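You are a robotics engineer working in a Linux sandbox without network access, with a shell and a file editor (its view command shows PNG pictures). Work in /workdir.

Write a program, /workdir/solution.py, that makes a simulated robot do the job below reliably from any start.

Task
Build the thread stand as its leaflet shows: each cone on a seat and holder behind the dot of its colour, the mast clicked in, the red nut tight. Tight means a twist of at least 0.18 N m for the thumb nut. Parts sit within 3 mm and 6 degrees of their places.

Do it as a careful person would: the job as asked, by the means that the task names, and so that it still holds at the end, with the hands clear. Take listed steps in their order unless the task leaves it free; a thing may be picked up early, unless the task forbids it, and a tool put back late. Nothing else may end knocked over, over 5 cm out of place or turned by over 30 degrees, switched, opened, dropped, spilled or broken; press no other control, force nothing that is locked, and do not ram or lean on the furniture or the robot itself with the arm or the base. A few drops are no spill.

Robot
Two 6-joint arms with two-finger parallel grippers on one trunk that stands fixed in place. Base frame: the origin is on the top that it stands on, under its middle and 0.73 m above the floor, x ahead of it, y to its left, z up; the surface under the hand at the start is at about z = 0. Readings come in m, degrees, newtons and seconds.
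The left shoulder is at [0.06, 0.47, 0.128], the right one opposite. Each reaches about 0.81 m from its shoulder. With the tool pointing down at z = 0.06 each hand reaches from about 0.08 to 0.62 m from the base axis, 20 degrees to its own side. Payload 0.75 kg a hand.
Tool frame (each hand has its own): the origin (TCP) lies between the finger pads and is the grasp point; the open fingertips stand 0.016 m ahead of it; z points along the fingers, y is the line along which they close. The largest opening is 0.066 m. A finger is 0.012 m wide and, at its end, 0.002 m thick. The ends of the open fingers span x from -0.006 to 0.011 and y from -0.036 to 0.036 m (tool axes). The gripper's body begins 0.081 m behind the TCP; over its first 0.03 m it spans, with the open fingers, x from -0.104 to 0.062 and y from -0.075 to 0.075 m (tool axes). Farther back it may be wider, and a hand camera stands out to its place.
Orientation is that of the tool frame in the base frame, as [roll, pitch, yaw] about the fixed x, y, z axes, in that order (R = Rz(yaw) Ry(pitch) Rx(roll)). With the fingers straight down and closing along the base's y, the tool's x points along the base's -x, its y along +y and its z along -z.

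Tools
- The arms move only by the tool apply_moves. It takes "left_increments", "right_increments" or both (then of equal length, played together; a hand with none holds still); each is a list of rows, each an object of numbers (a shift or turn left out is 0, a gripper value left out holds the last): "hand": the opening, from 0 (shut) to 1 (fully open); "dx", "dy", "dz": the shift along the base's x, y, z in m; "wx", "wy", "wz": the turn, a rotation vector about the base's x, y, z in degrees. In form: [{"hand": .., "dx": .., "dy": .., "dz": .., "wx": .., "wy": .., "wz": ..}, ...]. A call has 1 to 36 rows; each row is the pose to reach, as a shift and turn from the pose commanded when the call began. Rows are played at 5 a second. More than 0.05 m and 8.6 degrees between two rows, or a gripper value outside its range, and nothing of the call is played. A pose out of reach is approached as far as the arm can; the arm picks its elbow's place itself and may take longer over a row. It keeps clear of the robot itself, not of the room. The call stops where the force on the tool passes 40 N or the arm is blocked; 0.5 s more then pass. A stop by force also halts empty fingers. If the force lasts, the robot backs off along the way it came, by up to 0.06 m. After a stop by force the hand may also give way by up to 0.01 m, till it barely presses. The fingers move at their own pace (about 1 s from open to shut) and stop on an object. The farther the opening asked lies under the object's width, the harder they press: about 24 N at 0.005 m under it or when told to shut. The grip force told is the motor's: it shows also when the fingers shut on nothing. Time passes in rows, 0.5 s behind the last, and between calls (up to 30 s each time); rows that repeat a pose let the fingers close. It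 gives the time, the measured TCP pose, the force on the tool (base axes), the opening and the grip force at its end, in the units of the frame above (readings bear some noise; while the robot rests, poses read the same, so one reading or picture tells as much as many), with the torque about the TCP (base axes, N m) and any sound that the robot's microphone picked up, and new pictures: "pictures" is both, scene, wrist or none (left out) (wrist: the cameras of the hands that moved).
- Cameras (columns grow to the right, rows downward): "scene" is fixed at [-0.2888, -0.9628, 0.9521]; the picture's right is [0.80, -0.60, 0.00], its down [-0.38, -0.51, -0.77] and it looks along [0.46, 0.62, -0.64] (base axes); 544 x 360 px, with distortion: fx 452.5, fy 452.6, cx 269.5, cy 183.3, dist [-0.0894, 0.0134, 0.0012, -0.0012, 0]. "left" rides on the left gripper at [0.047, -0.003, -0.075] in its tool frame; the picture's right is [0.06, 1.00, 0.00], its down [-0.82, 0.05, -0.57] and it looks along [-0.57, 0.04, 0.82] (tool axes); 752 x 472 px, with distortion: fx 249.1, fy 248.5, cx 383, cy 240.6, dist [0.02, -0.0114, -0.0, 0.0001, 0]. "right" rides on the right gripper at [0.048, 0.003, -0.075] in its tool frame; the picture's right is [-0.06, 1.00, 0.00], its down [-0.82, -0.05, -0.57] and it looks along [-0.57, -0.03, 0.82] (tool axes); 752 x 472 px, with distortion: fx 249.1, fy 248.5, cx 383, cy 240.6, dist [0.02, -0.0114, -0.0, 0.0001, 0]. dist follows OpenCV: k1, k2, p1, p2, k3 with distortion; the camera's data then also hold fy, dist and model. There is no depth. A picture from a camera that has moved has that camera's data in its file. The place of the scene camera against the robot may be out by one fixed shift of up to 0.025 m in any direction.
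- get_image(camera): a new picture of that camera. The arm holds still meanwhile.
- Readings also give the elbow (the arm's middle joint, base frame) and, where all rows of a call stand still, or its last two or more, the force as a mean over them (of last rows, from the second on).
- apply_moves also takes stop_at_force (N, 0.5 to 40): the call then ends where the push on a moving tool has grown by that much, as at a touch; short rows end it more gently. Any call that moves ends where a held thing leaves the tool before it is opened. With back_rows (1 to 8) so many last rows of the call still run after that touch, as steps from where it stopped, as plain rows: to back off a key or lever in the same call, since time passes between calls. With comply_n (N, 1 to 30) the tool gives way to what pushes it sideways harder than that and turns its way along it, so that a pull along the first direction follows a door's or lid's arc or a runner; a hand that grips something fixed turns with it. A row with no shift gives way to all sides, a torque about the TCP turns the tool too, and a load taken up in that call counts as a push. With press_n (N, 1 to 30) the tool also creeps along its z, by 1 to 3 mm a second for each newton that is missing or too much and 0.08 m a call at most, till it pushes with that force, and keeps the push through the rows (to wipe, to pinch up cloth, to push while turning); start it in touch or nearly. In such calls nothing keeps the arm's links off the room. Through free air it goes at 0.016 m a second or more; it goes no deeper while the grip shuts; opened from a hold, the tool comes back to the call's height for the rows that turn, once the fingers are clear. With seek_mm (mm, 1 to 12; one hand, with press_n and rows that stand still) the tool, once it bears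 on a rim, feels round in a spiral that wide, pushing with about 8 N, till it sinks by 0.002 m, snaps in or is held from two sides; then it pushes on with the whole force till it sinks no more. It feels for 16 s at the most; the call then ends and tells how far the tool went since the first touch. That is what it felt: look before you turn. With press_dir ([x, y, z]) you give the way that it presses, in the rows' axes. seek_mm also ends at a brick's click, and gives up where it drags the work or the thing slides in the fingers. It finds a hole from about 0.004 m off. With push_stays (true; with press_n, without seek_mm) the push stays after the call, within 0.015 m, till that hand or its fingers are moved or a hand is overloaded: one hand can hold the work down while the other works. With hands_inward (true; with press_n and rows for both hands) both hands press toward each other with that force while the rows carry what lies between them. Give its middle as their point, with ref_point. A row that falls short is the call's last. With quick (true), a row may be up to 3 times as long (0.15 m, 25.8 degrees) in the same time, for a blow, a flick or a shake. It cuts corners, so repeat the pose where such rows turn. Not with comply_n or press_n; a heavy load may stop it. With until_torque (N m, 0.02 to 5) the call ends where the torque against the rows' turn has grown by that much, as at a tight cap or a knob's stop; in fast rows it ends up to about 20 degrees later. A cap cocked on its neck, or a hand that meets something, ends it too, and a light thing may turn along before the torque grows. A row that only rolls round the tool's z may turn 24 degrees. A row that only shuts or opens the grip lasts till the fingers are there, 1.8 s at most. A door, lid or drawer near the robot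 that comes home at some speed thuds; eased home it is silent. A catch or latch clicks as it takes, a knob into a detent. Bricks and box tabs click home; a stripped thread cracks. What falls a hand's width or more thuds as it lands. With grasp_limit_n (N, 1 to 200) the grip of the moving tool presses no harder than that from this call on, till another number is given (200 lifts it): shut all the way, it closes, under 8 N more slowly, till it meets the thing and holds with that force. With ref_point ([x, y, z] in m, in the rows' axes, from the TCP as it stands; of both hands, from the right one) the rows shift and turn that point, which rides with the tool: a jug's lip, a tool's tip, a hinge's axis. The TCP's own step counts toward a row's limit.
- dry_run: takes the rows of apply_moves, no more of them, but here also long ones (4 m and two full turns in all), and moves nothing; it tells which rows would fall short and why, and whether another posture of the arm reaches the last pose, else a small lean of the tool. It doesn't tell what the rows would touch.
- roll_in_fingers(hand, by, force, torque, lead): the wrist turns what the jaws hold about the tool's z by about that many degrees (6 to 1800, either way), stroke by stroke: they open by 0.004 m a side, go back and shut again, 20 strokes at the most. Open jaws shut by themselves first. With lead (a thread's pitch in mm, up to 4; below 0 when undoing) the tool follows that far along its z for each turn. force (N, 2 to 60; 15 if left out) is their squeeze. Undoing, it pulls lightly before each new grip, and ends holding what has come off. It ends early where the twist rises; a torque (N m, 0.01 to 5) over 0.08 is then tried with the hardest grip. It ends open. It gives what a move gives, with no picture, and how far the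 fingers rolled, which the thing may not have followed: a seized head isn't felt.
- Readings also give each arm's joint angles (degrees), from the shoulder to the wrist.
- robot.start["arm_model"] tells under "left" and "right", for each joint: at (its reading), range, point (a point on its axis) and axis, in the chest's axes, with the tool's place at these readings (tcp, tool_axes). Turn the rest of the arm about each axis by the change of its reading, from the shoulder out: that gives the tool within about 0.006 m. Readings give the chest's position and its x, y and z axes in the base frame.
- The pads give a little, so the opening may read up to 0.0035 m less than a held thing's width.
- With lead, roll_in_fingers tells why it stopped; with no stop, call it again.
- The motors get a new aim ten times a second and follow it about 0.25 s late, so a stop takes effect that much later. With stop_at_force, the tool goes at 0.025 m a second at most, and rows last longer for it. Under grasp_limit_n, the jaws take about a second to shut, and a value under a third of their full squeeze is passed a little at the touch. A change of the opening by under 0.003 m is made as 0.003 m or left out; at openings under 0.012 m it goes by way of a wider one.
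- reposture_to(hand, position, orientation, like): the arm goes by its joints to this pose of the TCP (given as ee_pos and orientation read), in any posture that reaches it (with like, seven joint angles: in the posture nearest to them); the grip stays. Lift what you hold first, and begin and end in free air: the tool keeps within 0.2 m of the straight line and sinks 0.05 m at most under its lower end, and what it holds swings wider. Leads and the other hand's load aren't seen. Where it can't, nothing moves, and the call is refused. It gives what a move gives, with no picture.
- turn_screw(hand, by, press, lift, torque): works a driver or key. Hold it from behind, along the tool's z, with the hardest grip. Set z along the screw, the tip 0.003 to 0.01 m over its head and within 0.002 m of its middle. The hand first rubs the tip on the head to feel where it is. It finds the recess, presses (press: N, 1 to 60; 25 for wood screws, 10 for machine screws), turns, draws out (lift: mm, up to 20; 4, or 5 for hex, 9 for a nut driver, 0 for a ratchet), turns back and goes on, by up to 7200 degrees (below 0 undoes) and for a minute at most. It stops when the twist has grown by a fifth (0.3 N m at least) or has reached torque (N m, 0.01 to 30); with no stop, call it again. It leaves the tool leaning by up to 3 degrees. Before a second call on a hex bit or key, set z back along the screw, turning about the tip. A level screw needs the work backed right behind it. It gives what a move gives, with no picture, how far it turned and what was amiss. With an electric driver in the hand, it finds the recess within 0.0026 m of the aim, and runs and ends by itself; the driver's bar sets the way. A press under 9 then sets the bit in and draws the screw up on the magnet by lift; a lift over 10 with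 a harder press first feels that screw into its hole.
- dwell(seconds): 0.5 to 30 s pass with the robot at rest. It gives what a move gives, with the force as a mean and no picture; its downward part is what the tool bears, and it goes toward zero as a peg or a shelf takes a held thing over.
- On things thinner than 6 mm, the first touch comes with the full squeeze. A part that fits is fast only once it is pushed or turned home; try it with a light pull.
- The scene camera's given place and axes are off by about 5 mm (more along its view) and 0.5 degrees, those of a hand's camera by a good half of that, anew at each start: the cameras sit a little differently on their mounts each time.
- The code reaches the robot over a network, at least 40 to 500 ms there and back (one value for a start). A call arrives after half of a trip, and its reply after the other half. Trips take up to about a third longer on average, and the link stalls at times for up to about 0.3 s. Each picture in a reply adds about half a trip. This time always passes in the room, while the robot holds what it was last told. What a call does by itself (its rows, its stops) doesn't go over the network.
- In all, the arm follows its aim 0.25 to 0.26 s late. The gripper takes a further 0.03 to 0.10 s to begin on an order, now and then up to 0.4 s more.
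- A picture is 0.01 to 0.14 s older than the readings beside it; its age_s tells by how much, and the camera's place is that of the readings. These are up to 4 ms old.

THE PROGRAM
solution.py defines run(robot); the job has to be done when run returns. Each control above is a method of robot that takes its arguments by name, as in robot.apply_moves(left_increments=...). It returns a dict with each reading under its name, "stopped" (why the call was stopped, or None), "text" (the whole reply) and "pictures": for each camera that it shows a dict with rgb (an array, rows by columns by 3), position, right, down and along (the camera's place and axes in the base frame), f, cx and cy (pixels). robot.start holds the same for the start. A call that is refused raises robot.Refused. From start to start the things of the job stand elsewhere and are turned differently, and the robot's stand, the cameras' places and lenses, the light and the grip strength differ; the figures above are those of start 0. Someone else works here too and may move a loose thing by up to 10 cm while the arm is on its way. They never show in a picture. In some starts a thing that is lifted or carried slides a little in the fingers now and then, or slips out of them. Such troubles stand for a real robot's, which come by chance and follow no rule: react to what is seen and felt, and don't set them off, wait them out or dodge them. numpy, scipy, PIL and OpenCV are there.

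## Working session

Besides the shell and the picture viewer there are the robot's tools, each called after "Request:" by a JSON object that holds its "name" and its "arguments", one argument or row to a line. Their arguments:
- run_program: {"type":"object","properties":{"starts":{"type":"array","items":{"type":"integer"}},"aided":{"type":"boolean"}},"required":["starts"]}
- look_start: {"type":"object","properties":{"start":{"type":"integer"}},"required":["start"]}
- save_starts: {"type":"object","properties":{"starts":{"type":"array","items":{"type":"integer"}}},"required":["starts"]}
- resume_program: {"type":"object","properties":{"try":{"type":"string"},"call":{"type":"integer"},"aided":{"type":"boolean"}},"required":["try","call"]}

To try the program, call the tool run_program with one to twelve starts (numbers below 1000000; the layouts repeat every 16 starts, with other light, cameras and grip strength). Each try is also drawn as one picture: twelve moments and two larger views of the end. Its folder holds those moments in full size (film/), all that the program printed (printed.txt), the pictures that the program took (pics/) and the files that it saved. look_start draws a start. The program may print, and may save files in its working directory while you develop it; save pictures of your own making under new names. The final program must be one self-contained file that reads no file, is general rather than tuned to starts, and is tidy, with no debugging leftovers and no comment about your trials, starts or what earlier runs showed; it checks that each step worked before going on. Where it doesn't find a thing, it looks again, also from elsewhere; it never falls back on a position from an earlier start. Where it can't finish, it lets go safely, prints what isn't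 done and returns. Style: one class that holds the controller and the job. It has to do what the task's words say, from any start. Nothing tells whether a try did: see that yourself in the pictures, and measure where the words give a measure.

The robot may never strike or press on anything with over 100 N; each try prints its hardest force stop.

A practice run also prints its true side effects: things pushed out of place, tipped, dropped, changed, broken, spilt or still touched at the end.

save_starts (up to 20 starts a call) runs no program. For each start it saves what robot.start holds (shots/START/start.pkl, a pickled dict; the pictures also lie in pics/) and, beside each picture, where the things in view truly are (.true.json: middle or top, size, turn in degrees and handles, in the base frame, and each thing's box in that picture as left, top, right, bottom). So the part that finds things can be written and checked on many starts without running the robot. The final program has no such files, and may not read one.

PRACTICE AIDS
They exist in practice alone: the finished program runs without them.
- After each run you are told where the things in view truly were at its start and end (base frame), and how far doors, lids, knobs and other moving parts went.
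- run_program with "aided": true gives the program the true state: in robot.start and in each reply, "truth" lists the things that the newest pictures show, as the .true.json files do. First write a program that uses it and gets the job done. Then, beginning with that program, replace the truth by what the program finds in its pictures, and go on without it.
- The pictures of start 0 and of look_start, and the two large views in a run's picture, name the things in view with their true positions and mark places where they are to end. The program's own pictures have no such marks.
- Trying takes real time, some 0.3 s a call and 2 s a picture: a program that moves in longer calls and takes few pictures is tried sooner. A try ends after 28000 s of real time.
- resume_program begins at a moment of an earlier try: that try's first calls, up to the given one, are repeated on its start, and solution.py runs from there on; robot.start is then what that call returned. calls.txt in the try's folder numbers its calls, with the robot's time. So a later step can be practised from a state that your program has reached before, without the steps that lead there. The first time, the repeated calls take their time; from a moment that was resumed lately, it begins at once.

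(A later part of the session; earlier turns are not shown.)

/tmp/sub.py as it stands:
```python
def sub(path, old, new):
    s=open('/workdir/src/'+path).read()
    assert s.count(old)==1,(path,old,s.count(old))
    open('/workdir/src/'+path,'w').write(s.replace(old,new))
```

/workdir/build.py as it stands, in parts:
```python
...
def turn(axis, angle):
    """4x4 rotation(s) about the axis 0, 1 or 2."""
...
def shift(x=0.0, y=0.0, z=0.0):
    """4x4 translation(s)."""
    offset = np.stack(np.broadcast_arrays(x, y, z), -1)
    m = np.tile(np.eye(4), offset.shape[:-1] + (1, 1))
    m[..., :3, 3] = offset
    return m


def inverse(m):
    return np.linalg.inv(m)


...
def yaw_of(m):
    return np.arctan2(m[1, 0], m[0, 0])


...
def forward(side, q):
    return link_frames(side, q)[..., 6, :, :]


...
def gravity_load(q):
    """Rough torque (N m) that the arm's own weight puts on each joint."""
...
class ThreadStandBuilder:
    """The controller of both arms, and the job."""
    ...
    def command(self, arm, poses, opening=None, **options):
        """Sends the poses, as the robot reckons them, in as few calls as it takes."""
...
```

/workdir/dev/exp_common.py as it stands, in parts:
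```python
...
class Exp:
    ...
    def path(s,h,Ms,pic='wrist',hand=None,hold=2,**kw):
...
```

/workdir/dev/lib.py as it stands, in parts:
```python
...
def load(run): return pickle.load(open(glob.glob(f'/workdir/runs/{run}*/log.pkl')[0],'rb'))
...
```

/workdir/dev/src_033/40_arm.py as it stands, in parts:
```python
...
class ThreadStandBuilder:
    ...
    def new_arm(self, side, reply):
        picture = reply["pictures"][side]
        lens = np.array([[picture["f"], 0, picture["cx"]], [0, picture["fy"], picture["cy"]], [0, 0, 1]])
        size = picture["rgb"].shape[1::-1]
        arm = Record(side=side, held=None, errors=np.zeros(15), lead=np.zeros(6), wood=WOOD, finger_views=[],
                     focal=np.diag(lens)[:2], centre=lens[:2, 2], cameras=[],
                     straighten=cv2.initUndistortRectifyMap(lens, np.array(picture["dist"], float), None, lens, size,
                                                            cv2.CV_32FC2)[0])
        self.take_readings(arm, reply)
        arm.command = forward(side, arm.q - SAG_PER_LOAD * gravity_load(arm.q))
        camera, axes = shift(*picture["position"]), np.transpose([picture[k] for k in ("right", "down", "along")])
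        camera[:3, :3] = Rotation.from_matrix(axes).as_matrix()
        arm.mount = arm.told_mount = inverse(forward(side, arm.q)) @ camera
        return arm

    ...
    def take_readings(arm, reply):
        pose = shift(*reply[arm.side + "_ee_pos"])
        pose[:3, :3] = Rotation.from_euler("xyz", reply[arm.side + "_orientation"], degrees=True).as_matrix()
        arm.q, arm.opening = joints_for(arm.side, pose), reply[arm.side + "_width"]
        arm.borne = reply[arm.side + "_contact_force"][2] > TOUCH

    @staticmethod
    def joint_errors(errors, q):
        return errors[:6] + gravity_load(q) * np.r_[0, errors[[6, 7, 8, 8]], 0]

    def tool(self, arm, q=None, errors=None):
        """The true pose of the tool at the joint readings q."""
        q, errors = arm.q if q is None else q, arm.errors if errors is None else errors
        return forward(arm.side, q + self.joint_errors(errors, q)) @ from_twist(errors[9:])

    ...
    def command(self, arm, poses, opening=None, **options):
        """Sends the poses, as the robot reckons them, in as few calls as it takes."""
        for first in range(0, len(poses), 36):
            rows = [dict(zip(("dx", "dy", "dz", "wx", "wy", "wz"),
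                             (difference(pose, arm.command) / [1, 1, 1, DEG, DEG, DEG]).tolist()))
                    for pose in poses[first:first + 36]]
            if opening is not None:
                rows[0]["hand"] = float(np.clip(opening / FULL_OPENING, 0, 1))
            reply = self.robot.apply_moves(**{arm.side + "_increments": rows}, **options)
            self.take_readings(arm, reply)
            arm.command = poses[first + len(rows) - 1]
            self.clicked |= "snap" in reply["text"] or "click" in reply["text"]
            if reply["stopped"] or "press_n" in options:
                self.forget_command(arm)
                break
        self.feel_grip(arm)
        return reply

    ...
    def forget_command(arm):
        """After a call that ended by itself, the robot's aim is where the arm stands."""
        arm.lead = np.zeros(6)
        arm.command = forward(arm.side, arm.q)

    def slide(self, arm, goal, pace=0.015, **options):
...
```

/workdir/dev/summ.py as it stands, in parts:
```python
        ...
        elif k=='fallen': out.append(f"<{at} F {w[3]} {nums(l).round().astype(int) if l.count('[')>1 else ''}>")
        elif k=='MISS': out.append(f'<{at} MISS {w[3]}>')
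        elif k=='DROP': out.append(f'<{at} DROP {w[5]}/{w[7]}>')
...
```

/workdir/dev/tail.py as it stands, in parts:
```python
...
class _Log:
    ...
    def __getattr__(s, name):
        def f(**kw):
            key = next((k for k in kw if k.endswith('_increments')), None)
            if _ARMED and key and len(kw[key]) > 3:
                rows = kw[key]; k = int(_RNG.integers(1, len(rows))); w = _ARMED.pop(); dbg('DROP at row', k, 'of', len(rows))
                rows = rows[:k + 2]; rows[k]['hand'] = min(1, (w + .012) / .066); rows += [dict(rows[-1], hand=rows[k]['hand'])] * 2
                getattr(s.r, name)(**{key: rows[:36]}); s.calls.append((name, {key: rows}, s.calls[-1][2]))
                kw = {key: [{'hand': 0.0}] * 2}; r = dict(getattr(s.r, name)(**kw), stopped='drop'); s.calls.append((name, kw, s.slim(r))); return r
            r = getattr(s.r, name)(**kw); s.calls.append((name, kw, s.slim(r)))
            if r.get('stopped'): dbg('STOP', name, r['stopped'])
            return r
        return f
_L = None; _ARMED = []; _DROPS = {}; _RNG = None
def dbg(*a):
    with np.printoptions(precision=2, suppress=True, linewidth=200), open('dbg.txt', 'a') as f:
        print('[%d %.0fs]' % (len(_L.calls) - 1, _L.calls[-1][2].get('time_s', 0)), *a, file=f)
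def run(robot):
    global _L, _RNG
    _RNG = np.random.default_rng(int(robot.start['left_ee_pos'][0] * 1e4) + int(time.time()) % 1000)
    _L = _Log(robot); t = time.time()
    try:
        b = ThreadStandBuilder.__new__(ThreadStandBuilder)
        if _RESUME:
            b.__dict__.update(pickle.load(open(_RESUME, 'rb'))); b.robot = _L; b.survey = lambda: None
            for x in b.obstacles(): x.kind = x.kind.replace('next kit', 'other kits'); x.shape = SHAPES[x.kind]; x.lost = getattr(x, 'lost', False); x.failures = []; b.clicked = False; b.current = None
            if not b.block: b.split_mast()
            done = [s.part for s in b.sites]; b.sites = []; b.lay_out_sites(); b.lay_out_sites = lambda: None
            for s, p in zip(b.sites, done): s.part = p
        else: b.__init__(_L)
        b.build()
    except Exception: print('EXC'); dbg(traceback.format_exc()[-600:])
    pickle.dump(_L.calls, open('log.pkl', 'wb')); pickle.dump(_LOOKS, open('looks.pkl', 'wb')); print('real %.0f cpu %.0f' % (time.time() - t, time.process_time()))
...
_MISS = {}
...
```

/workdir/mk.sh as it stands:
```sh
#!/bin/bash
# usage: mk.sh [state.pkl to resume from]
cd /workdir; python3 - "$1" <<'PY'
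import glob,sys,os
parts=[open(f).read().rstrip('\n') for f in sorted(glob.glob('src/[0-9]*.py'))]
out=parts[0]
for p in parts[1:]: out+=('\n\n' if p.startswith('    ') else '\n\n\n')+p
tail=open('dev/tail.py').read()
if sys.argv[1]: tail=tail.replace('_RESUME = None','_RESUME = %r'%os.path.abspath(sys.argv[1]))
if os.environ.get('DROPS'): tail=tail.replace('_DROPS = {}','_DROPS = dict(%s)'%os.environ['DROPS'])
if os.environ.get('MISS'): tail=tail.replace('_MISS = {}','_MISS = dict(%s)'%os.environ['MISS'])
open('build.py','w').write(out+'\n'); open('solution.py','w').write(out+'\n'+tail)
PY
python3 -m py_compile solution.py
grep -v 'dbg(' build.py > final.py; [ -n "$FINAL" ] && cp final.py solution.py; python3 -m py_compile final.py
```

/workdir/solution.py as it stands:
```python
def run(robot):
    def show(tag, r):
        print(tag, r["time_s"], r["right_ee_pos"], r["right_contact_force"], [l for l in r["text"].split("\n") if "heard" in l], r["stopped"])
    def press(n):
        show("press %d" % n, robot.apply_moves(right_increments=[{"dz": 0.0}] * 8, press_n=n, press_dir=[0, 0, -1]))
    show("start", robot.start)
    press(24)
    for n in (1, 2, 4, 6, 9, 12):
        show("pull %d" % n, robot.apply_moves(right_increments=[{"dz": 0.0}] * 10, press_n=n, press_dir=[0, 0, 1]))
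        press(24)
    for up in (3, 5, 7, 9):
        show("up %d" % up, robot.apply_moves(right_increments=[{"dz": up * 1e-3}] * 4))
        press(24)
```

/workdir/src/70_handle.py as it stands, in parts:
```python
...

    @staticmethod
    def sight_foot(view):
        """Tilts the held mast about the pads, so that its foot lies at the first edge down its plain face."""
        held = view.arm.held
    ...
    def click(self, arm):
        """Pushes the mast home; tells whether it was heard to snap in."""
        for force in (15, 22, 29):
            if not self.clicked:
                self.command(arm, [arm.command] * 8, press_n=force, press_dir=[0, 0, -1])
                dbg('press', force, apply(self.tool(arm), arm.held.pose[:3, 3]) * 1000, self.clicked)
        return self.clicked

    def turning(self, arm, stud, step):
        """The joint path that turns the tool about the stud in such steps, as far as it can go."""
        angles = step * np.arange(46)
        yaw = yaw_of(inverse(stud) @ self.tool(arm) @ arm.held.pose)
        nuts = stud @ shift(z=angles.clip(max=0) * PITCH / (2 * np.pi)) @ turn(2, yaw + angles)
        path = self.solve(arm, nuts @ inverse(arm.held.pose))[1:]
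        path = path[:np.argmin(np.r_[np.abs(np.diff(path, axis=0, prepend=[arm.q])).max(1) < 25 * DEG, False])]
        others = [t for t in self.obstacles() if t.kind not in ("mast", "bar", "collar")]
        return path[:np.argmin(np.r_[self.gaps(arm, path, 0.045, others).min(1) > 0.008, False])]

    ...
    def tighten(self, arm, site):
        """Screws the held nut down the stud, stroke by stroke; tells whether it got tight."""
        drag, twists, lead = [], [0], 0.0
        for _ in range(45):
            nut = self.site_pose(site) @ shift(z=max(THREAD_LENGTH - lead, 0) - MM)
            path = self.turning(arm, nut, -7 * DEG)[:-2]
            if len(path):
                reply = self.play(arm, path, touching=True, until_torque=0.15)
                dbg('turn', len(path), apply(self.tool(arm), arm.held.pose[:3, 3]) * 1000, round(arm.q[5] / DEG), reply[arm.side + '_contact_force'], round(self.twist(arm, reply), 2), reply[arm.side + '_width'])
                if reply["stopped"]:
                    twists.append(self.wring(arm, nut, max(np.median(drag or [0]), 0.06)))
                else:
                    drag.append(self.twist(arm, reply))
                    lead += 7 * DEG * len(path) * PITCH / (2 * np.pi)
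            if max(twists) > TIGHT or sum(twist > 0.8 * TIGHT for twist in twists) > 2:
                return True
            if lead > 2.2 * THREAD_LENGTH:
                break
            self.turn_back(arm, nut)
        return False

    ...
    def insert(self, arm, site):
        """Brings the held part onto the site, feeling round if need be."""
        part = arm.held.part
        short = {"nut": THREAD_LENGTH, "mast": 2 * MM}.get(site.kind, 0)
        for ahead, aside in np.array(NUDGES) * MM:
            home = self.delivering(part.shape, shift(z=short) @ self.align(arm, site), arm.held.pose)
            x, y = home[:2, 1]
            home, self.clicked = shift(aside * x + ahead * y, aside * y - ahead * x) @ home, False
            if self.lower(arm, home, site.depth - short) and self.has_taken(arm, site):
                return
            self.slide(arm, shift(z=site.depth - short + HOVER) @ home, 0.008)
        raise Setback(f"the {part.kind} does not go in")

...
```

```bash
cd /workdir; cp -r src dev/src_036; cat > /tmp/e.py <<'E'
import sys; sys.path.insert(0,'/tmp')
from sub import sub
sub('40_arm.py','''    @staticmethod
    def take_readings(arm, reply):
''','''    def take_readings(self, arm, reply):
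''')
sub('40_arm.py','''        arm.borne = reply[arm.side + "_contact_force"][2] > TOUCH
''','''        arm.borne = reply[arm.side + "_contact_force"][2] > TOUCH
        sounds = str(reply.get("heard"))
        if "snap" in sounds or "pop" in sounds:  # the mast's catch takes, or lets go
            self.clicked = sounds.rfind("snap") > sounds.rfind("pop")
''')
sub('40_arm.py','''            self.clicked |= "snap" in reply["text"] or "click" in reply["text"]
            if reply["stopped"] or "press_n" in options:
''','''            if reply["stopped"]:
''')
sub('40_arm.py','''        """After a call that ended by itself, the robot's aim is where the arm stands."""
        arm.lead = np.zeros(6)
        arm.command = forward(arm.side, arm.q)
''','''        """After a stop, the robot's aim is the one that holds the arm where it stands."""
        arm.lead = np.zeros(6)
        arm.command = forward(arm.side, arm.q - SAG_PER_LOAD * gravity_load(arm.q))
''')
sub('40_arm.py','''        arm.command = forward(side, arm.q - SAG_PER_LOAD * gravity_load(arm.q))
        camera''','''        self.forget_command(arm)
        camera''')
sub('40_arm.py','errors=np.zeros(15), lead=np.zeros(6), wood','errors=np.zeros(15), wood')
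sub('70_handle.py','''        """Pushes the mast home; tells whether it was heard to snap in."""
''','''        """Pushes the mast home unless it is in its catch; tells whether it was heard to snap in."""
''')
sub('70_handle.py','''press_dir=[0, 0, -1])
''','''press_dir=[0, 0, -1])
                arm.lead, arm.command = np.zeros(6), forward(arm.side, arm.q)  # the push has lowered the aim
''')
sub('70_handle.py','''        yaw = yaw_of(inverse(stud) @ self.tool(arm) @ arm.held.pose)
        nuts = stud @ shift(z=angles.clip(max=0) * PITCH / (2 * np.pi)) @ turn(2, yaw + angles)
''','''        now = inverse(stud) @ self.tool(arm) @ arm.held.pose
        sink = min(now[2, 3], 0) + angles * PITCH / (2 * np.pi)  # a pull on the nut would draw the mast out
        nuts = stud @ shift(z=sink if step < 0 else 0) @ turn(2, yaw_of(now) + angles)
''')
sub('70_handle.py','''            if max(twists) > TIGHT or sum(twist > 0.8 * TIGHT for twist in twists) > 2:
                return True
            if lead > 2.2 * THREAD_LENGTH:
                break
''','''            if not self.click(arm) or lead > 2.2 * THREAD_LENGTH:
                break
            if max(twists) > TIGHT or sum(twist > 0.8 * TIGHT for twist in twists) > 2:
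                return True
''')
sub('70_handle.py','''            home, self.clicked = shift(aside * x + ahead * y, aside * y - ahead * x) @ home, False
''','''            home = shift(aside * x + ahead * y, aside * y - ahead * x) @ home
''')
E
python3 /tmp/e.py; sed -i 's/b.clicked = False; b.current = None/b.current = None/' dev/tail.py; ls runs/036_start212/state* runs/036_start220/state*; python3 - <<'E'
import pickle,sys
sys.path.insert(0,'/workdir')
E
grep -n "after\|After a stop" src/40_arm.py
```

```text
runs/036_start212/state_101.pkl
runs/036_start212/state_119.pkl
runs/036_start212/state_136.pkl
runs/036_start212/state_156.pkl
runs/036_start212/state_175.pkl
runs/036_start212/state_192.pkl
runs/036_start212/state_210.pkl
runs/036_start212/state_227.pkl
runs/036_start212/state_244.pkl
runs/036_start212/state_261.pkl
runs/036_start212/state_28.pkl
runs/036_start212/state_281.pkl
runs/036_start212/state_301.pkl
runs/036_start212/state_333.pkl
runs/036_start212/state_45.pkl
runs/036_start212/state_63.pkl
runs/036_start212/state_81.pkl
runs/036_start220/state_106.pkl
runs/036_start220/state_125.pkl
runs/036_start220/state_144.pkl
runs/036_start220/state_163.pkl
runs/036_start220/state_184.pkl
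runs/036_start220/state_202.pkl
runs/036_start220/state_218.pkl
runs/036_start220/state_238.pkl
runs/036_start220/state_255.pkl
runs/036_start220/state_273.pkl
runs/036_start220/state_28.pkl
runs/036_start220/state_291.pkl
runs/036_start220/state_310.pkl
runs/036_start220/state_328.pkl
runs/036_start220/state_349.pkl
runs/036_start220/state_369.pkl
runs/036_start220/state_427.pkl
runs/036_start220/state_49.pkl
114:        """After a stop, the robot's aim is the one that holds the arm where it stands."""
```

```bash
cd /workdir; python3 - <<'E'
s=open('dev/tail.py').read()
s=s.replace("            for s, p in zip(b.sites, done): s.part = p\n","            for s, p in zip(b.sites, done): s.part = p\n            b.clicked = bool(b.sites[12].part)\n")
s=s.replace("            if r.get('stopped'): dbg('STOP', name, r['stopped'])\n","            if r.get('stopped'): dbg('STOP', name, r['stopped'])\n            if r.get('heard'): dbg('HEARD', r['heard'])\n")
open('dev/tail.py','w').write(s)
s=open('dev/summ.py').read()
s=s.replace("        elif k=='MISS'","        elif k=='HEARD' and w[3]!='snap': out.append(f'<{at} HEARD {w[3]}>')\n        elif k=='MISS'")
open('dev/summ.py','w').write(s)
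E
./mk.sh runs/036_start212/state_333.pkl; grep -n "_RESUME =\|_MISS =\|_DROPS =" solution.py; awk 'length>120' final.py
```

```text
1756:_L = None; _ARMED = []; _DROPS = {}; _RNG = None
1783:_RESUME = '/workdir/runs/036_start212/state_333.pkl'
1801:_MISS = {}
```

Request:
{"name": "resume_program", "arguments": {
  "try": "036_start212",
  "call": 333
}}

```text
start 212: the program ran to its end; ended at 830 s after 94 calls; force stops 0; side effects: none; picture: runs/041_start212/film.png
truly, at the start (base frame, m): cone seat middle [0.322, 0.152, 0.006], turned -74.0 degrees; cone holder middle [0.105, 0.052, 0.021], turned -62.0 degrees; overlock thread cone middle [0.353, -0.45, 0.054], turned -61.0 degrees; cone seat middle [0.33, 0.25, 0.006], turned -71.0 degrees; cone holder middle [0.165, 0.107, 0.021], turned -101.0 degrees; overlock thread cone middle [0.466, -0.463, 0.054], turned -66.0 degrees; cone seat middle [0.412, 0.154, 0.006], turned -89.0 degrees; cone holder middle [0.189, 0.047, 0.021], turned -99.0 degrees; overlock thread cone middle [0.249, -0.339, 0.054], turned -56.0 degrees; cone seat middle [0.58, 0.214, 0.006], turned -116.0 degrees; cone holder middle [0.287, -0.039, 0.021], turned -121.0 degrees; overlock thread cone middle [0.42, -0.351, 0.054], turned -109.0 degrees; thread guide bar middle [0.164, -0.103, 0.006], turned -3.0 degrees; brass collar middle [0.161, -0.034, 0.005], turned -34.0 degrees; square mast middle [0.16, -0.218, 0.111], turned -96.0 degrees; thumb nut middle [0.296, -0.221, 0.008], turned -96.0 degrees
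truly, at the end (base frame, m): cone seat middle [0.41, -0.214, 0.018], turned -149.0 degrees; overlock thread cone middle [0.41, 0.054, 0.077], turned -32.0 degrees; cone seat middle [0.41, 0.054, 0.018], turned -86.0 degrees; cone holder middle [0.41, 0.054, 0.044], turned -71.0 degrees; overlock thread cone middle [0.41, -0.028, 0.077], turned -7.0 degrees; cone seat middle [0.41, -0.132, 0.018], turned -90.0 degrees; cone holder middle [0.41, -0.132, 0.044], turned -115.0 degrees; overlock thread cone middle [0.41, -0.131, 0.077], turned -41.0 degrees; cone seat middle [0.41, -0.028, 0.018], turned -162.0 degrees; cone holder middle [0.409, -0.214, 0.044], turned -154.0 degrees; overlock thread cone middle [0.409, -0.215, 0.077], turned -95.0 degrees; thread guide bar middle [0.41, -0.08, 0.183], turned 90.0 degrees; square mast middle [0.41, -0.08, 0.113], turned -91.0 degrees; thumb nut middle [0.41, -0.08, 0.207], turned -121.0 degrees; press ram middle [0.405, 0.449, 0.054], turned -90.0 degrees; pivot pin middle [0.405, 0.399, 0.03], turned -90.0 degrees
The thread stand is built.
real 184 cpu 8
```

```bash
cd /workdir; cut -c1-170 runs/041_start212/dbg.txt | tail -42; dev/x <<'E'
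import pickle
L=pickle.load(open('/workdir/runs/041_start212/log.pkl','rb'))
for i in range(len(L)-22,len(L)):
    n,kw,rep=L[i]; rows=kw.get('right_increments')
    if not rows: continue
    l=rows[-1]
    print(i,len(rows),'H' if 'hand' in rows[0] else ' ',np.round([l.get(k,0)*s for k,s in zip(('dx','dy','dz','wx','wy','wz'),(1e3,1e3,1e3,1,1,1))],1),np.round(np.array(rep['right_ee_pos'])*1000,1),rep['right_contact_force'],rep['right_moment'])
E
./mk.sh runs/036_start220/state_427.pkl
```

```text
[0 577s] PLAN nut [ 292.49 -222.67] right 10 5.14 nut
[2 587s] locate nut 0.94 [ 0.7  -0.67 -0.35  0.1  -0.14  0.  ]
[4 589s] locate nut 0.88 [-0.06  0.12  0.23  0.05 -0.07  0.  ]
[5 591s] at grasp [-0.28 -0.14  1.1   0.15  0.03  0.15]
[6 592s] width 30.700000000000003
[8 594s] in hand 0.88 34 [-0.29  0.07  0.49  0.04 -0.12 -0.02]
[10 601s] mast 0.72 166 [ 0.2  -0.16 -0.17  0.17  0.12 -0.18]
[12 603s] in hand 0.85 34 [-0.14 -0.01  0.27 -0.01  0.06  0.  ]
[12 603s] align [ 1.07  1.37  1.05  0.1  -0.09  0.02]
[13 604s] mouth [-0.13 -0.44 -0.84 -0.11  0.09  0.  ]
[14 606s] lowered [ 0.28  0.26  0.76 -0.11  0.09  0.02] 0
[15 610s] turn 10 [408.24 -84.32 205.87] 76 [-16.5, -22.1, -11.5] 0.06 0.0307
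[19 623s] turn 22 [407.63 -84.12 206.  ] 75 [-10.6, -13.5, -0.9] 0.11 0.0307
[24 637s] turn 22 [407.36 -83.69 202.75] 75 [-16.1, -19.8, -6.6] 0.02 0.0307
[28 650s] turn 22 [407.4  -83.7  204.63] 75 [-15.9, -20.9, -3.1] -0.0 0.0307
[32 664s] turn 22 [408.26 -84.27 202.35] 75 [-15.5, -21.4, -5.4] 0.01 0.0303
[38 681s] turn 22 [408.29 -84.35 201.91] 75 [-12.9, -19.2, -5.1] 0.08 0.03
[44 697s] turn 22 [407.1  -83.54 204.88] 75 [-10.2, -11.9, 0.3] 0.09 0.03
[48 710s] turn 22 [407.03 -83.61 201.3 ] 75 [-12.1, -16.6, -1.7] 0.06 0.03
[54 725s] turn 22 [407.41 -83.94 199.84] 75 [-15.8, -19.3, -4.0] 0.05 0.0303
[58 738s] turn 23 [407.4  -84.15 199.11] 81 [-14.1, -18.4, -4.2] 0.09 0.0307
[62 753s] turn 23 [407.25 -83.93 199.57] 81 [-14.1, -19.2, -3.7] 0.1 0.0303
[66 769s] turn 23 [407.83 -83.88 197.92] 80 [-14.6, -19.6, -3.7] 0.07 0.03
[72 784s] turn 23 [405.79 -82.88 202.84] 80 [-13.5, -15.6, 0.3] 0.11 0.0303
[78 801s] turn 23 [407.1  -84.17 197.65] 80 [-15.0, -17.0, -1.5] 0.09 0.03
[83 815s] STOP apply_moves stopped in row 11 (right hand): the torque grew by the amount asked; the commanded pose is now the measured one
[83 815s] turn 23 [407.71 -84.76 196.8 ] -11 [4.4, 5.2, 4.3] -0.23 0.03
[84 816s] tight 0.12 -9
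[85 817s] tight 0.19 -7
[86 818s] tight 0.24 -4
[87 819s] tight 0.27 -1
[88 820s] tight 0.31 3
[89 821s] tight 0.36 5
[90 822s] tight 0.43 9
[90 822s] TIGHT True
[93 826s] placed 0.74 [-0.15 -0.12  0.18  0.    0.01  0.  ]
73 2 H [0. 0. 0. 0. 0. 0.] [404.2 -73.9 217.5] [3.2, 4.8, 6.3] [-0.31, 0.31, -0.02]
74 23   [  5.   -4.7   1.1  -3.6  -7.  160.9] [409.5 -78.1 217.3] [-18.2, -16.8, -10.3] [0.23, -0.26, -0.11]
75 2   [-2.5 -2.8 27.2  2.5 -2.5  0.1] [410.8 -77.1 222.6] [1.1, 1.5, -6.1] [0.2, -0.3, -0.05]
76 2   [-2.3 -1.  -5.4 -0.9  0.7 -0.5] [409.2 -78.8 220.8] [22.5, 21.5, 11.1] [-0.22, 0.31, 0.11]
77 2 H [0. 0. 0. 0. 0. 0.] [410.3 -78.4 221.8] [2.3, 3.3, -2.9] [0.1, 0.03, -0.01]
78 23   [   0.5    7.9  -20.6    5.2    9.2 -160.7] [404.8 -74.9 220.1] [-15.0, -17.0, -1.5] [0.09, -0.16, 0.11]
79 2 H [0. 0. 0. 0. 0. 0.] [405.5 -74.8 218.4] [3.2, 4.4, 6.4] [-0.26, 0.35, -0.01]
80 23   [  5.   -4.7   1.1  -3.6  -7.  160.2] [411.  -79.  219.9] [-18.2, -16.4, -10.1] [0.22, -0.31, -0.09]
81 2   [-4.9 -0.4 18.2  1.5 -1.4  0.5] [410.5 -77.7 220.2] [19.8, 18.5, 9.6] [-0.24, 0.28, 0.05]
82 2 H [0. 0. 0. 0. 0. 0.] [410.1 -78.  220.2] [-2.1, -3.2, -4.1] [0.48, -0.25, -0.08]
83 23   [  -1.7    5.4  -21.4    5.7    9.7 -160.2] [406.2 -79.2 220.4] [4.4, 5.2, 4.3] [-0.46, 0.15, -0.25]
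84 2   [ 1.6  3.5 -8.9 -1.4  1.  -3. ] [406.1 -78.4 220.1] [-13.2, -15.8, 0.3] [0.4, -0.05, 0.22]
85 2   [-1.3 -1.2  7.7  0.8 -0.5 -3. ] [406.1 -78.2 220.2] [8.5, 7.1, 10.3] [-0.33, 0.46, 0.31]
86 2   [-2.6 -2.7 10.   0.8 -0.4 -3. ] [405.8 -78.3 220.3] [16.0, 15.6, 9.2] [-0.31, 0.39, 0.35]
87 2   [  3.6   4.2 -17.8  -1.3   1.5  -3. ] [405.9 -78.1 220. ] [-15.3, -18.3, 0.4] [0.22, -0.23, 0.34]
88 2   [-0.1  0.1 -0.   0.1  0.1 -3. ] [406.2 -77.7 220.2] [0.1, -2.2, 7.4] [-0.34, 0.47, 0.42]
89 2   [-3.8 -4.1 17.7  1.6 -1.1 -3. ] [405.8 -78.  220.4] [16.6, 16.7, 10.5] [-0.28, 0.38, 0.46]
90 2   [  3.6   4.3 -17.8  -1.4   1.5  -3. ] [405.8 -77.6 220.1] [-11.9, -15.9, -0.7] [0.34, -0.2, 0.53]
91 2 H [0. 0. 0. 0. 0. 0.] [405.9 -77.6 218.6] [-3.5, -3.6, 2.2] [-0.18, 0.11, 0.01]
92 5   [-0.5 -0.4 30.8 -0.  -0.   1.4] [405.1 -76.4 247.3] [-14.7, -15.8, -10.4] [0.25, -0.32, -0.05]
93 1   [0. 0. 0. 0. 0. 0.] [405.4 -76.2 247.7] [-14.7, -17.6, -9.9] [0.26, -0.35, -0.05]
94 17   [-133.5 -370.7   48.8   -3.8    8.9  -41.6] [ 276.5 -445.1  298.2] [8.9, 3.5, 7.0] [-0.07, -0.22, -0.07]
```

Request:
{"name": "resume_program", "arguments": {
  "try": "036_start220",
  "call": 427
}}

```text
start 220: the program ran to its end; ended at 954 s after 77 calls; force stops 0; side effects: none; picture: runs/042_start220/film.png
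truly, at the start (base frame, m): cone seat middle [0.335, 0.091, 0.006], turned -82.0 degrees; cone holder middle [0.173, 0.131, 0.021], turned 112.0 degrees; overlock thread cone middle [0.343, -0.494, 0.054], turned -94.0 degrees; cone seat middle [0.363, 0.204, 0.006], turned -87.0 degrees; cone holder middle [0.302, -0.004, 0.021], turned -121.0 degrees; overlock thread cone middle [0.573, -0.433, 0.054], turned -93.0 degrees; cone seat middle [0.411, 0.097, 0.006], turned -85.0 degrees; cone holder middle [0.288, -0.084, 0.021], turned -89.0 degrees; overlock thread cone middle [0.376, -0.361, 0.054], turned -88.0 degrees; cone seat middle [0.464, 0.226, 0.006], turned 26.0 degrees; cone holder middle [0.242, -0.02, 0.021], turned -89.0 degrees; overlock thread cone middle [0.471, -0.397, 0.054], turned -96.0 degrees; thread guide bar middle [0.148, -0.088, 0.006], turned 73.0 degrees; brass collar middle [0.481, -0.193, 0.005], turned 79.0 degrees; square mast middle [0.245, -0.326, 0.111], turned -114.0 degrees; thumb nut middle [0.303, -0.187, 0.008], turned 7.0 degrees
truly, at the end (base frame, m): cone seat middle [0.411, -0.264, 0.018], turned 158.0 degrees; cone holder middle [0.41, 0.004, 0.044], turned 144.0 degrees; overlock thread cone middle [0.41, 0.005, 0.077], turned -34.0 degrees; cone seat middle [0.41, -0.078, 0.018], turned -119.0 degrees; cone holder middle [0.41, -0.078, 0.044], turned -106.0 degrees; overlock thread cone middle [0.41, -0.078, 0.077], turned -48.0 degrees; cone seat middle [0.411, -0.182, 0.018], turned -10.0 degrees; cone holder middle [0.41, -0.264, 0.044], turned -120.0 degrees; overlock thread cone middle [0.41, -0.181, 0.077], turned -59.0 degrees; cone seat middle [0.41, 0.005, 0.018], turned 25.0 degrees; cone holder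 middle [0.41, -0.182, 0.044], turned -90.0 degrees; overlock thread cone middle [0.41, -0.264, 0.077], turned -79.0 degrees; thread guide bar middle [0.41, -0.13, 0.183], turned 90.0 degrees; brass collar middle [0.41, -0.129, 0.194], turned 16.0 degrees; square mast middle [0.41, -0.13, 0.113], turned -90.0 degrees; thumb nut middle [0.41, -0.13, 0.207], turned -107.0 degrees
The thread stand is built.
real 135 cpu 3
```

```bash
cd /workdir; cut -c1-170 runs/042_start220/dbg.txt | tail -28; dev/x <<'E'
import pickle
L=pickle.load(open('/workdir/runs/042_start220/log.pkl','rb'))
for i in range(len(L)-18,len(L)):
    n,kw,rep=L[i]; rows=kw.get('right_increments')
    if not rows: continue
    l=rows[-1]
    print(i,len(rows),'H' if 'hand' in rows[0] else ' ',np.round([l.get(k,0)*s for k,s in zip(('dx','dy','dz','wx','wy','wz'),(1e3,1e3,1e3,1,1,1))],1),np.round(np.array(rep['right_ee_pos'])*1000,1),rep['right_contact_force'],rep['right_moment'])
E
```

```text
[0 735s] PLAN nut [ 303.55 -186.15] right 0 3.32 nut
[2 741s] locate nut 0.82 [-0.5  -1.2   0.06  0.01 -0.05 -0.  ]
[4 744s] locate nut 0.7 [ 0.18  0.26 -0.63  0.03 -0.07 -0.  ]
[6 746s] at grasp [ 0.53  0.14 -0.69 -0.02  0.02  0.21]
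[7 747s] width 30.4
[9 750s] in hand 0.85 33 [-0.16 -0.38  0.18 -0.04  0.1   0.01]
[11 757s] mast 0.79 144 [-0.86 -1.15  0.53 -0.14 -0.   -0.17]
[13 759s] in hand 0.88 33 [ 0.15 -0.05 -0.09 -0.03  0.13  0.  ]
[13 759s] align [ 1.28  0.71 -3.4   0.05 -0.13  0.03]
[14 760s] mouth [-0.25 -0.51  0.65 -0.04  0.12  0.07]
[15 762s] lowered [ 0.53  0.57  0.99  0.07 -0.07  0.06] 0
[16 767s] turn 22 [ 408.02 -129.58  206.06] 142 [18.8, 18.3, 10.8] 0.04 0.0301
[24 792s] turn 43 [ 407.91 -131.62  204.98] 141 [4.1, 4.1, 0.2] 0.05 0.0301
[32 818s] turn 43 [ 408.1  -129.85  205.95] 141 [14.1, 15.1, 6.8] 0.03 0.0301
[40 844s] turn 43 [ 408.25 -130.83  204.05] 141 [15.0, 15.4, 6.2] 0.09 0.0301
[47 870s] turn 43 [ 408.11 -129.52  201.86] 141 [10.1, 11.3, -0.5] 0.12 0.0297
[54 896s] turn 43 [ 408.37 -129.66  201.46] 141 [15.7, 16.6, 5.7] 0.05 0.0297
[62 920s] turn 43 [ 408.19 -130.42  199.8 ] 140 [15.4, 15.8, 5.8] 0.08 0.0297
[69 943s] STOP apply_moves stopped in row 34 (right hand): the torque grew by the amount asked; the commanded pose is now the measured one
[69 943s] turn 43 [ 409.62 -130.34  199.78] 68 [7.0, 7.0, 7.2] -0.21 0.0297
[70 944s] tight 0.21 68
[71 945s] tight 0.19 71
[72 946s] tight 0.32 74
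[73 947s] tight 0.33 77
[73 947s] TIGHT True
[76 951s] placed 0.82 [-0.74  0.54  0.19 -0.01 -0.01 -0.01]
60 2 H [0. 0. 0. 0. 0. 0.] [ 409.5 -128.   218.8] [1.3, 2.5, -2.3] [0.03, -0.06, 0.02]
61 36   [  2.1   2.9 -14.2  -4.3  -2.8 107.9] [ 410.5 -128.1  217.9] [13.2, 12.8, 14.5] [-0.51, 0.54, 0.01]
62 7   [ -2.   -2.6  12.1   2.6   0.7 -48.9] [ 410.1 -128.4  217.8] [15.4, 15.8, 5.8] [-0.08, 0.22, 0.08]
63 2 H [0. 0. 0. 0. 0. 0.] [ 410.5 -128.5  218.9] [11.1, 12.1, 5.1] [-0.28, 0.26, 0.07]
64 36   [  -0.7   -0.6    1.     4.7    4.4 -107.4] [ 410.  -128.6  221.8] [18.2, 17.6, 8.9] [-0.31, 0.22, -0.05]
65 7   [ 3.7  3.2 -8.1 -2.4 -1.3 48.9] [ 411.3 -128.9  223.2] [-14.0, -13.9, -10.9] [0.34, -0.22, 0.0]
66 2   [ -1.3   1.3 -15.   -1.6   1.4   0.2] [ 411.2 -128.3  217.7] [5.0, 3.2, 7.2] [-0.16, 0.11, -0.04]
67 2   [-3.7 -3.3 20.9  1.7 -1.8 -0.2] [ 409.9 -128.9  218.5] [6.9, 6.3, -0.5] [0.13, -0.29, -0.02]
68 2 H [0. 0. 0. 0. 0. 0.] [ 408.7 -128.2  218.7] [17.9, 16.9, 7.4] [-0.29, 0.4, -0.03]
69 36   [  3.7   2.  -14.9  -4.4  -2.8 107.8] [ 410.7 -127.8  217.8] [7.0, 7.0, 7.2] [0.18, 0.04, -0.21]
70 2   [-1.7 -1.9  1.6  0.4  0.4 -3.2] [ 410.4 -128.1  217.8] [17.4, 17.5, 14.5] [-0.42, 0.24, 0.27]
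71 2   [  3.3   3.2 -11.   -0.7   0.9  -3. ] [ 410.7 -127.9  217.7] [-16.0, -16.7, 0.4] [0.12, -0.45, 0.25]
72 2   [-1.5 -1.5 -4.4 -0.5  0.6 -3. ] [ 410.7 -128.1  217.7] [5.8, 5.1, 15.9] [0.02, -0.08, 0.38]
73 2   [-1.1  0.8  5.5  0.7 -0.6 -2.8] [ 410.6 -128.1  217.7] [12.8, 11.4, 17.1] [-0.47, 0.21, 0.39]
74 2 H [0. 0. 0. 0. 0. 0.] [ 409.6 -127.7  215.8] [-6.0, -6.9, -1.6] [0.21, -0.1, 0.03]
75 5   [ 1.3  1.6 30.9  0.1  0.2  1. ] [ 410.3 -127.2  243.9] [-18.6, -17.5, -13.9] [0.33, -0.27, -0.03]
76 1   [0. 0. 0. 0. 0. 0.] [ 410.4 -127.2  244.1] [-17.6, -17.1, -12.9] [0.3, -0.25, -0.01]
77 15   [-140.6 -324.1   50.6   -1.7   -1.3   32.1] [ 272.2 -451.1  297.8] [8.5, 1.7, 9.4] [-0.05, 0.43, -0.01]
```

```bash
cd /workdir; cat >> dev/tail.py <<'E'
_play = ThreadStandBuilder.play; _N = [0]
def _pl(s, arm, path, *a, **k):
    if 'until_torque' in k:
        _N[0] += 1
        if _N[0] == _MISS.get('pop'):
            for up in (0.025, 0.035, 0.045):
                if s.clicked: c = arm.command; s.command(arm, [shift(z=up) @ c] * 3 + [c] * 2); dbg('PULL', up, s.clicked)
    return _play(s, arm, path, *a, **k)
ThreadStandBuilder.play = _pl
E
MISS=pop=3 ./mk.sh runs/036_start220/state_427.pkl; grep -n "_MISS =" solution.py
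```

```text
1801:_MISS = dict(pop=3)
```

Request:
{"name": "resume_program", "arguments": {
  "try": "036_start220",
  "call": 427
}}

```text
start 220: the program ran to its end; ended at 1147 s after 190 calls; force stops 0; side effects: none; picture: runs/043_start220/film.png
truly, at the start (base frame, m): cone seat middle [0.335, 0.091, 0.006], turned -82.0 degrees; cone holder middle [0.173, 0.131, 0.021], turned 112.0 degrees; overlock thread cone middle [0.343, -0.494, 0.054], turned -94.0 degrees; cone seat middle [0.363, 0.204, 0.006], turned -87.0 degrees; cone holder middle [0.302, -0.004, 0.021], turned -121.0 degrees; overlock thread cone middle [0.573, -0.433, 0.054], turned -93.0 degrees; cone seat middle [0.411, 0.097, 0.006], turned -85.0 degrees; cone holder middle [0.288, -0.084, 0.021], turned -89.0 degrees; overlock thread cone middle [0.376, -0.361, 0.054], turned -88.0 degrees; cone seat middle [0.464, 0.226, 0.006], turned 26.0 degrees; cone holder middle [0.242, -0.02, 0.021], turned -89.0 degrees; overlock thread cone middle [0.471, -0.397, 0.054], turned -96.0 degrees; thread guide bar middle [0.148, -0.088, 0.006], turned 73.0 degrees; brass collar middle [0.481, -0.193, 0.005], turned 79.0 degrees; square mast middle [0.245, -0.326, 0.111], turned -114.0 degrees; thumb nut middle [0.303, -0.187, 0.008], turned 7.0 degrees
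truly, at the end (base frame, m): cone seat middle [0.411, -0.264, 0.018], turned 158.0 degrees; overlock thread cone middle [0.41, 0.005, 0.077], turned -34.0 degrees; cone seat middle [0.41, -0.078, 0.018], turned -119.0 degrees; overlock thread cone middle [0.41, -0.078, 0.077], turned -48.0 degrees; cone seat middle [0.411, -0.182, 0.018], turned -10.0 degrees; overlock thread cone middle [0.41, -0.181, 0.077], turned -59.0 degrees; cone seat middle [0.41, 0.005, 0.018], turned 25.0 degrees; overlock thread cone middle [0.41, -0.264, 0.077], turned -79.0 degrees; thread guide bar middle [0.41, -0.13, 0.183], turned 88.0 degrees; brass collar middle [0.41, -0.129, 0.194], turned 15.0 degrees; square mast middle [0.41, -0.13, 0.113], turned -91.0 degrees; thumb nut middle [0.41, -0.13, 0.207], turned -84.0 degrees; thread stand leaflet middle [0.615, -0.109, 0.133], turned -91.0 degrees; press ram middle [0.405, 0.399, 0.054], turned -90.0 degrees; palm knob middle [0.26, 0.455, 0.013], turned -90.0 degrees; pivot pin middle [0.405, 0.349, 0.03], turned -90.0 degrees
Starting the step anew: the nut does not sit in its place.
The thread stand is built.
real 262 cpu 7
```

```bash
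cd /workdir; cut -c1-170 runs/043_start220/dbg.txt | tail -90
```

```text
[0 735s] PLAN nut [ 303.55 -186.15] right 0 3.32 nut
[2 741s] locate nut 0.94 [-0.24 -1.05  0.22  0.   -0.09 -0.01]
[4 744s] locate nut 0.8 [-0.25  0.27 -1.1   0.04  0.02  0.01]
[6 746s] at grasp [-0.49  0.46 -1.29 -0.23 -0.11 -0.49]
[7 748s] width 30.4
[9 750s] in hand 0.88 33 [-0.28 -0.56 -0.17 -0.06 -0.01  0.01]
[11 756s] mast 0.76 163 [-0.8  -0.93 -0.15 -0.05 -0.06  0.02]
[13 758s] in hand 0.82 33 [ 0.06  0.02  0.01 -0.02  0.01 -0.  ]
[13 758s] align [ 0.53 -0.05 -3.21 -0.01 -0.04  0.03]
[14 759s] mouth [ 0.36  0.14  0.37  0.01  0.04 -0.03]
[15 761s] lowered [ 0.44 -0.48  4.19  0.39 -0.28 -0.04] 0
[16 762s] lowered [-0.2  -0.12  5.28  0.96 -0.82 -0.15] -5
[17 771s] turn 27 [ 408.28 -129.79  205.31] 146 [9.2, 11.0, -1.6] 0.04 0.0304
[25 800s] turn 43 [ 408.29 -131.27  206.2 ] 139 [11.3, 10.2, 7.9] 0.11 0.0308
[30 814s] HEARD pop
[30 814s] PULL 0.025 False
[32 825s] turn 43 [ 408.32 -130.96  203.91] 139 [16.8, 17.1, 11.1] 0.05 0.0308
[33 828s] press 15 [ 406.07 -131.61  203.48] False
[34 830s] HEARD snap
[34 830s] press 22 [ 408.83 -130.4   201.78] True
[36 835s] STOP apply_moves stopped in row 14 (right hand): the arm was blocked; the commanded pose is now the measured one
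[37 837s] STOP apply_moves stopped in row 5 (right hand): the held thing left the tool; the commanded pose is now the measured one
[123 962s] TIGHT False
[126 965s] placed 0.82 [-0.05  1.08  5.01 -0.02  0.    0.03]
[126 965s] route 0.12s (0.016, 0.13) None
[128 969s] placed 0.85 [-0.57  0.28  4.33 -0.03 -0.03 -0.  ]
[130 972s] placed 0.96 [-0.53  0.08  5.53  0.01 -0.   -0.01]
[130 972s] SETBACK the nut does not sit in its place
[134 981s] again 0.31 [ -86.21  147.35 -198.79]
[134 981s] fallen 0.89 [ 408.21 -130.21  213.44    0.28]
[134 981s] PLAN nut [ 408.21 -130.21] right 10 2.18 nut
[136 986s] locate nut 0.82 [-0.46 -0.23  1.47 -0.02  0.08  0.  ]
[138 988s] locate nut 0.69 [ 0.7   0.29 -1.02 -0.03  0.02  0.  ]
[139 990s] at grasp [ 0.37  1.24  1.48 -0.3   0.06 -0.16]
[140 991s] width 30.099999999999998
[141 999s] turn 21 [ 408.55 -129.15  203.46] 148 [6.9, 8.7, 15.8] 0.04 0.0301
[147 1029s] turn 43 [ 408.51 -129.32  202.15] 141 [-19.7, -20.2, -7.2] -0.03 0.0308
[153 1055s] turn 43 [ 408.78 -129.79  203.73] 140 [-17.6, -18.5, -5.1] 0.01 0.0308
[159 1082s] turn 43 [ 408.62 -129.53  201.86] 140 [-20.9, -19.0, -6.5] -0.02 0.0308
[165 1110s] turn 43 [ 408.58 -129.52  200.56] 139 [-18.9, -18.2, -5.9] -0.0 0.0308
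[170 1126s] STOP apply_moves stopped in row 5 (right hand): the torque grew by the amount asked; the commanded pose is now the measured one
[170 1126s] turn 43 [ 408.35 -130.01  201.52] -132 [0.9, 0.5, 1.3] -0.21 0.0308
[171 1127s] tight 0.09 -131
[172 1128s] tight 0.13 -128
[173 1129s] tight 0.15 -125
[174 1130s] tight 0.21 -122
[175 1131s] tight 0.24 -120
[176 1132s] tight 0.25 -116
[177 1133s] tight 0.15 -114
[178 1134s] tight 0.24 -111
[184 1141s] STOP apply_moves stopped in row 2 (right hand): the torque grew by the amount asked; the commanded pose is now the measured one
[184 1141s] turn 43 [ 408.04 -130.18  199.46] -154 [-21.2, -19.5, -11.1] -0.31 0.0304
[185 1142s] tight 0.2 -154
[186 1143s] tight 0.42 -152
[187 1144s] tight 0.5 -149
[187 1144s] TIGHT True
[190 1147s] placed 0.86 [ 0.18  0.34  0.32 -0.01 -0.01  0.  ]
[190 1147s] route 0.33s (0.016, 0.0) None
[190 1147s] route 0.32s (0.016, 0.0) None
[190 1147s] route 0.32s (0.01, 0) None
[190 1147s] route 0.32s (0.01, 0) None
[190 1147s] route 0.30s (0.005, 0) None
```

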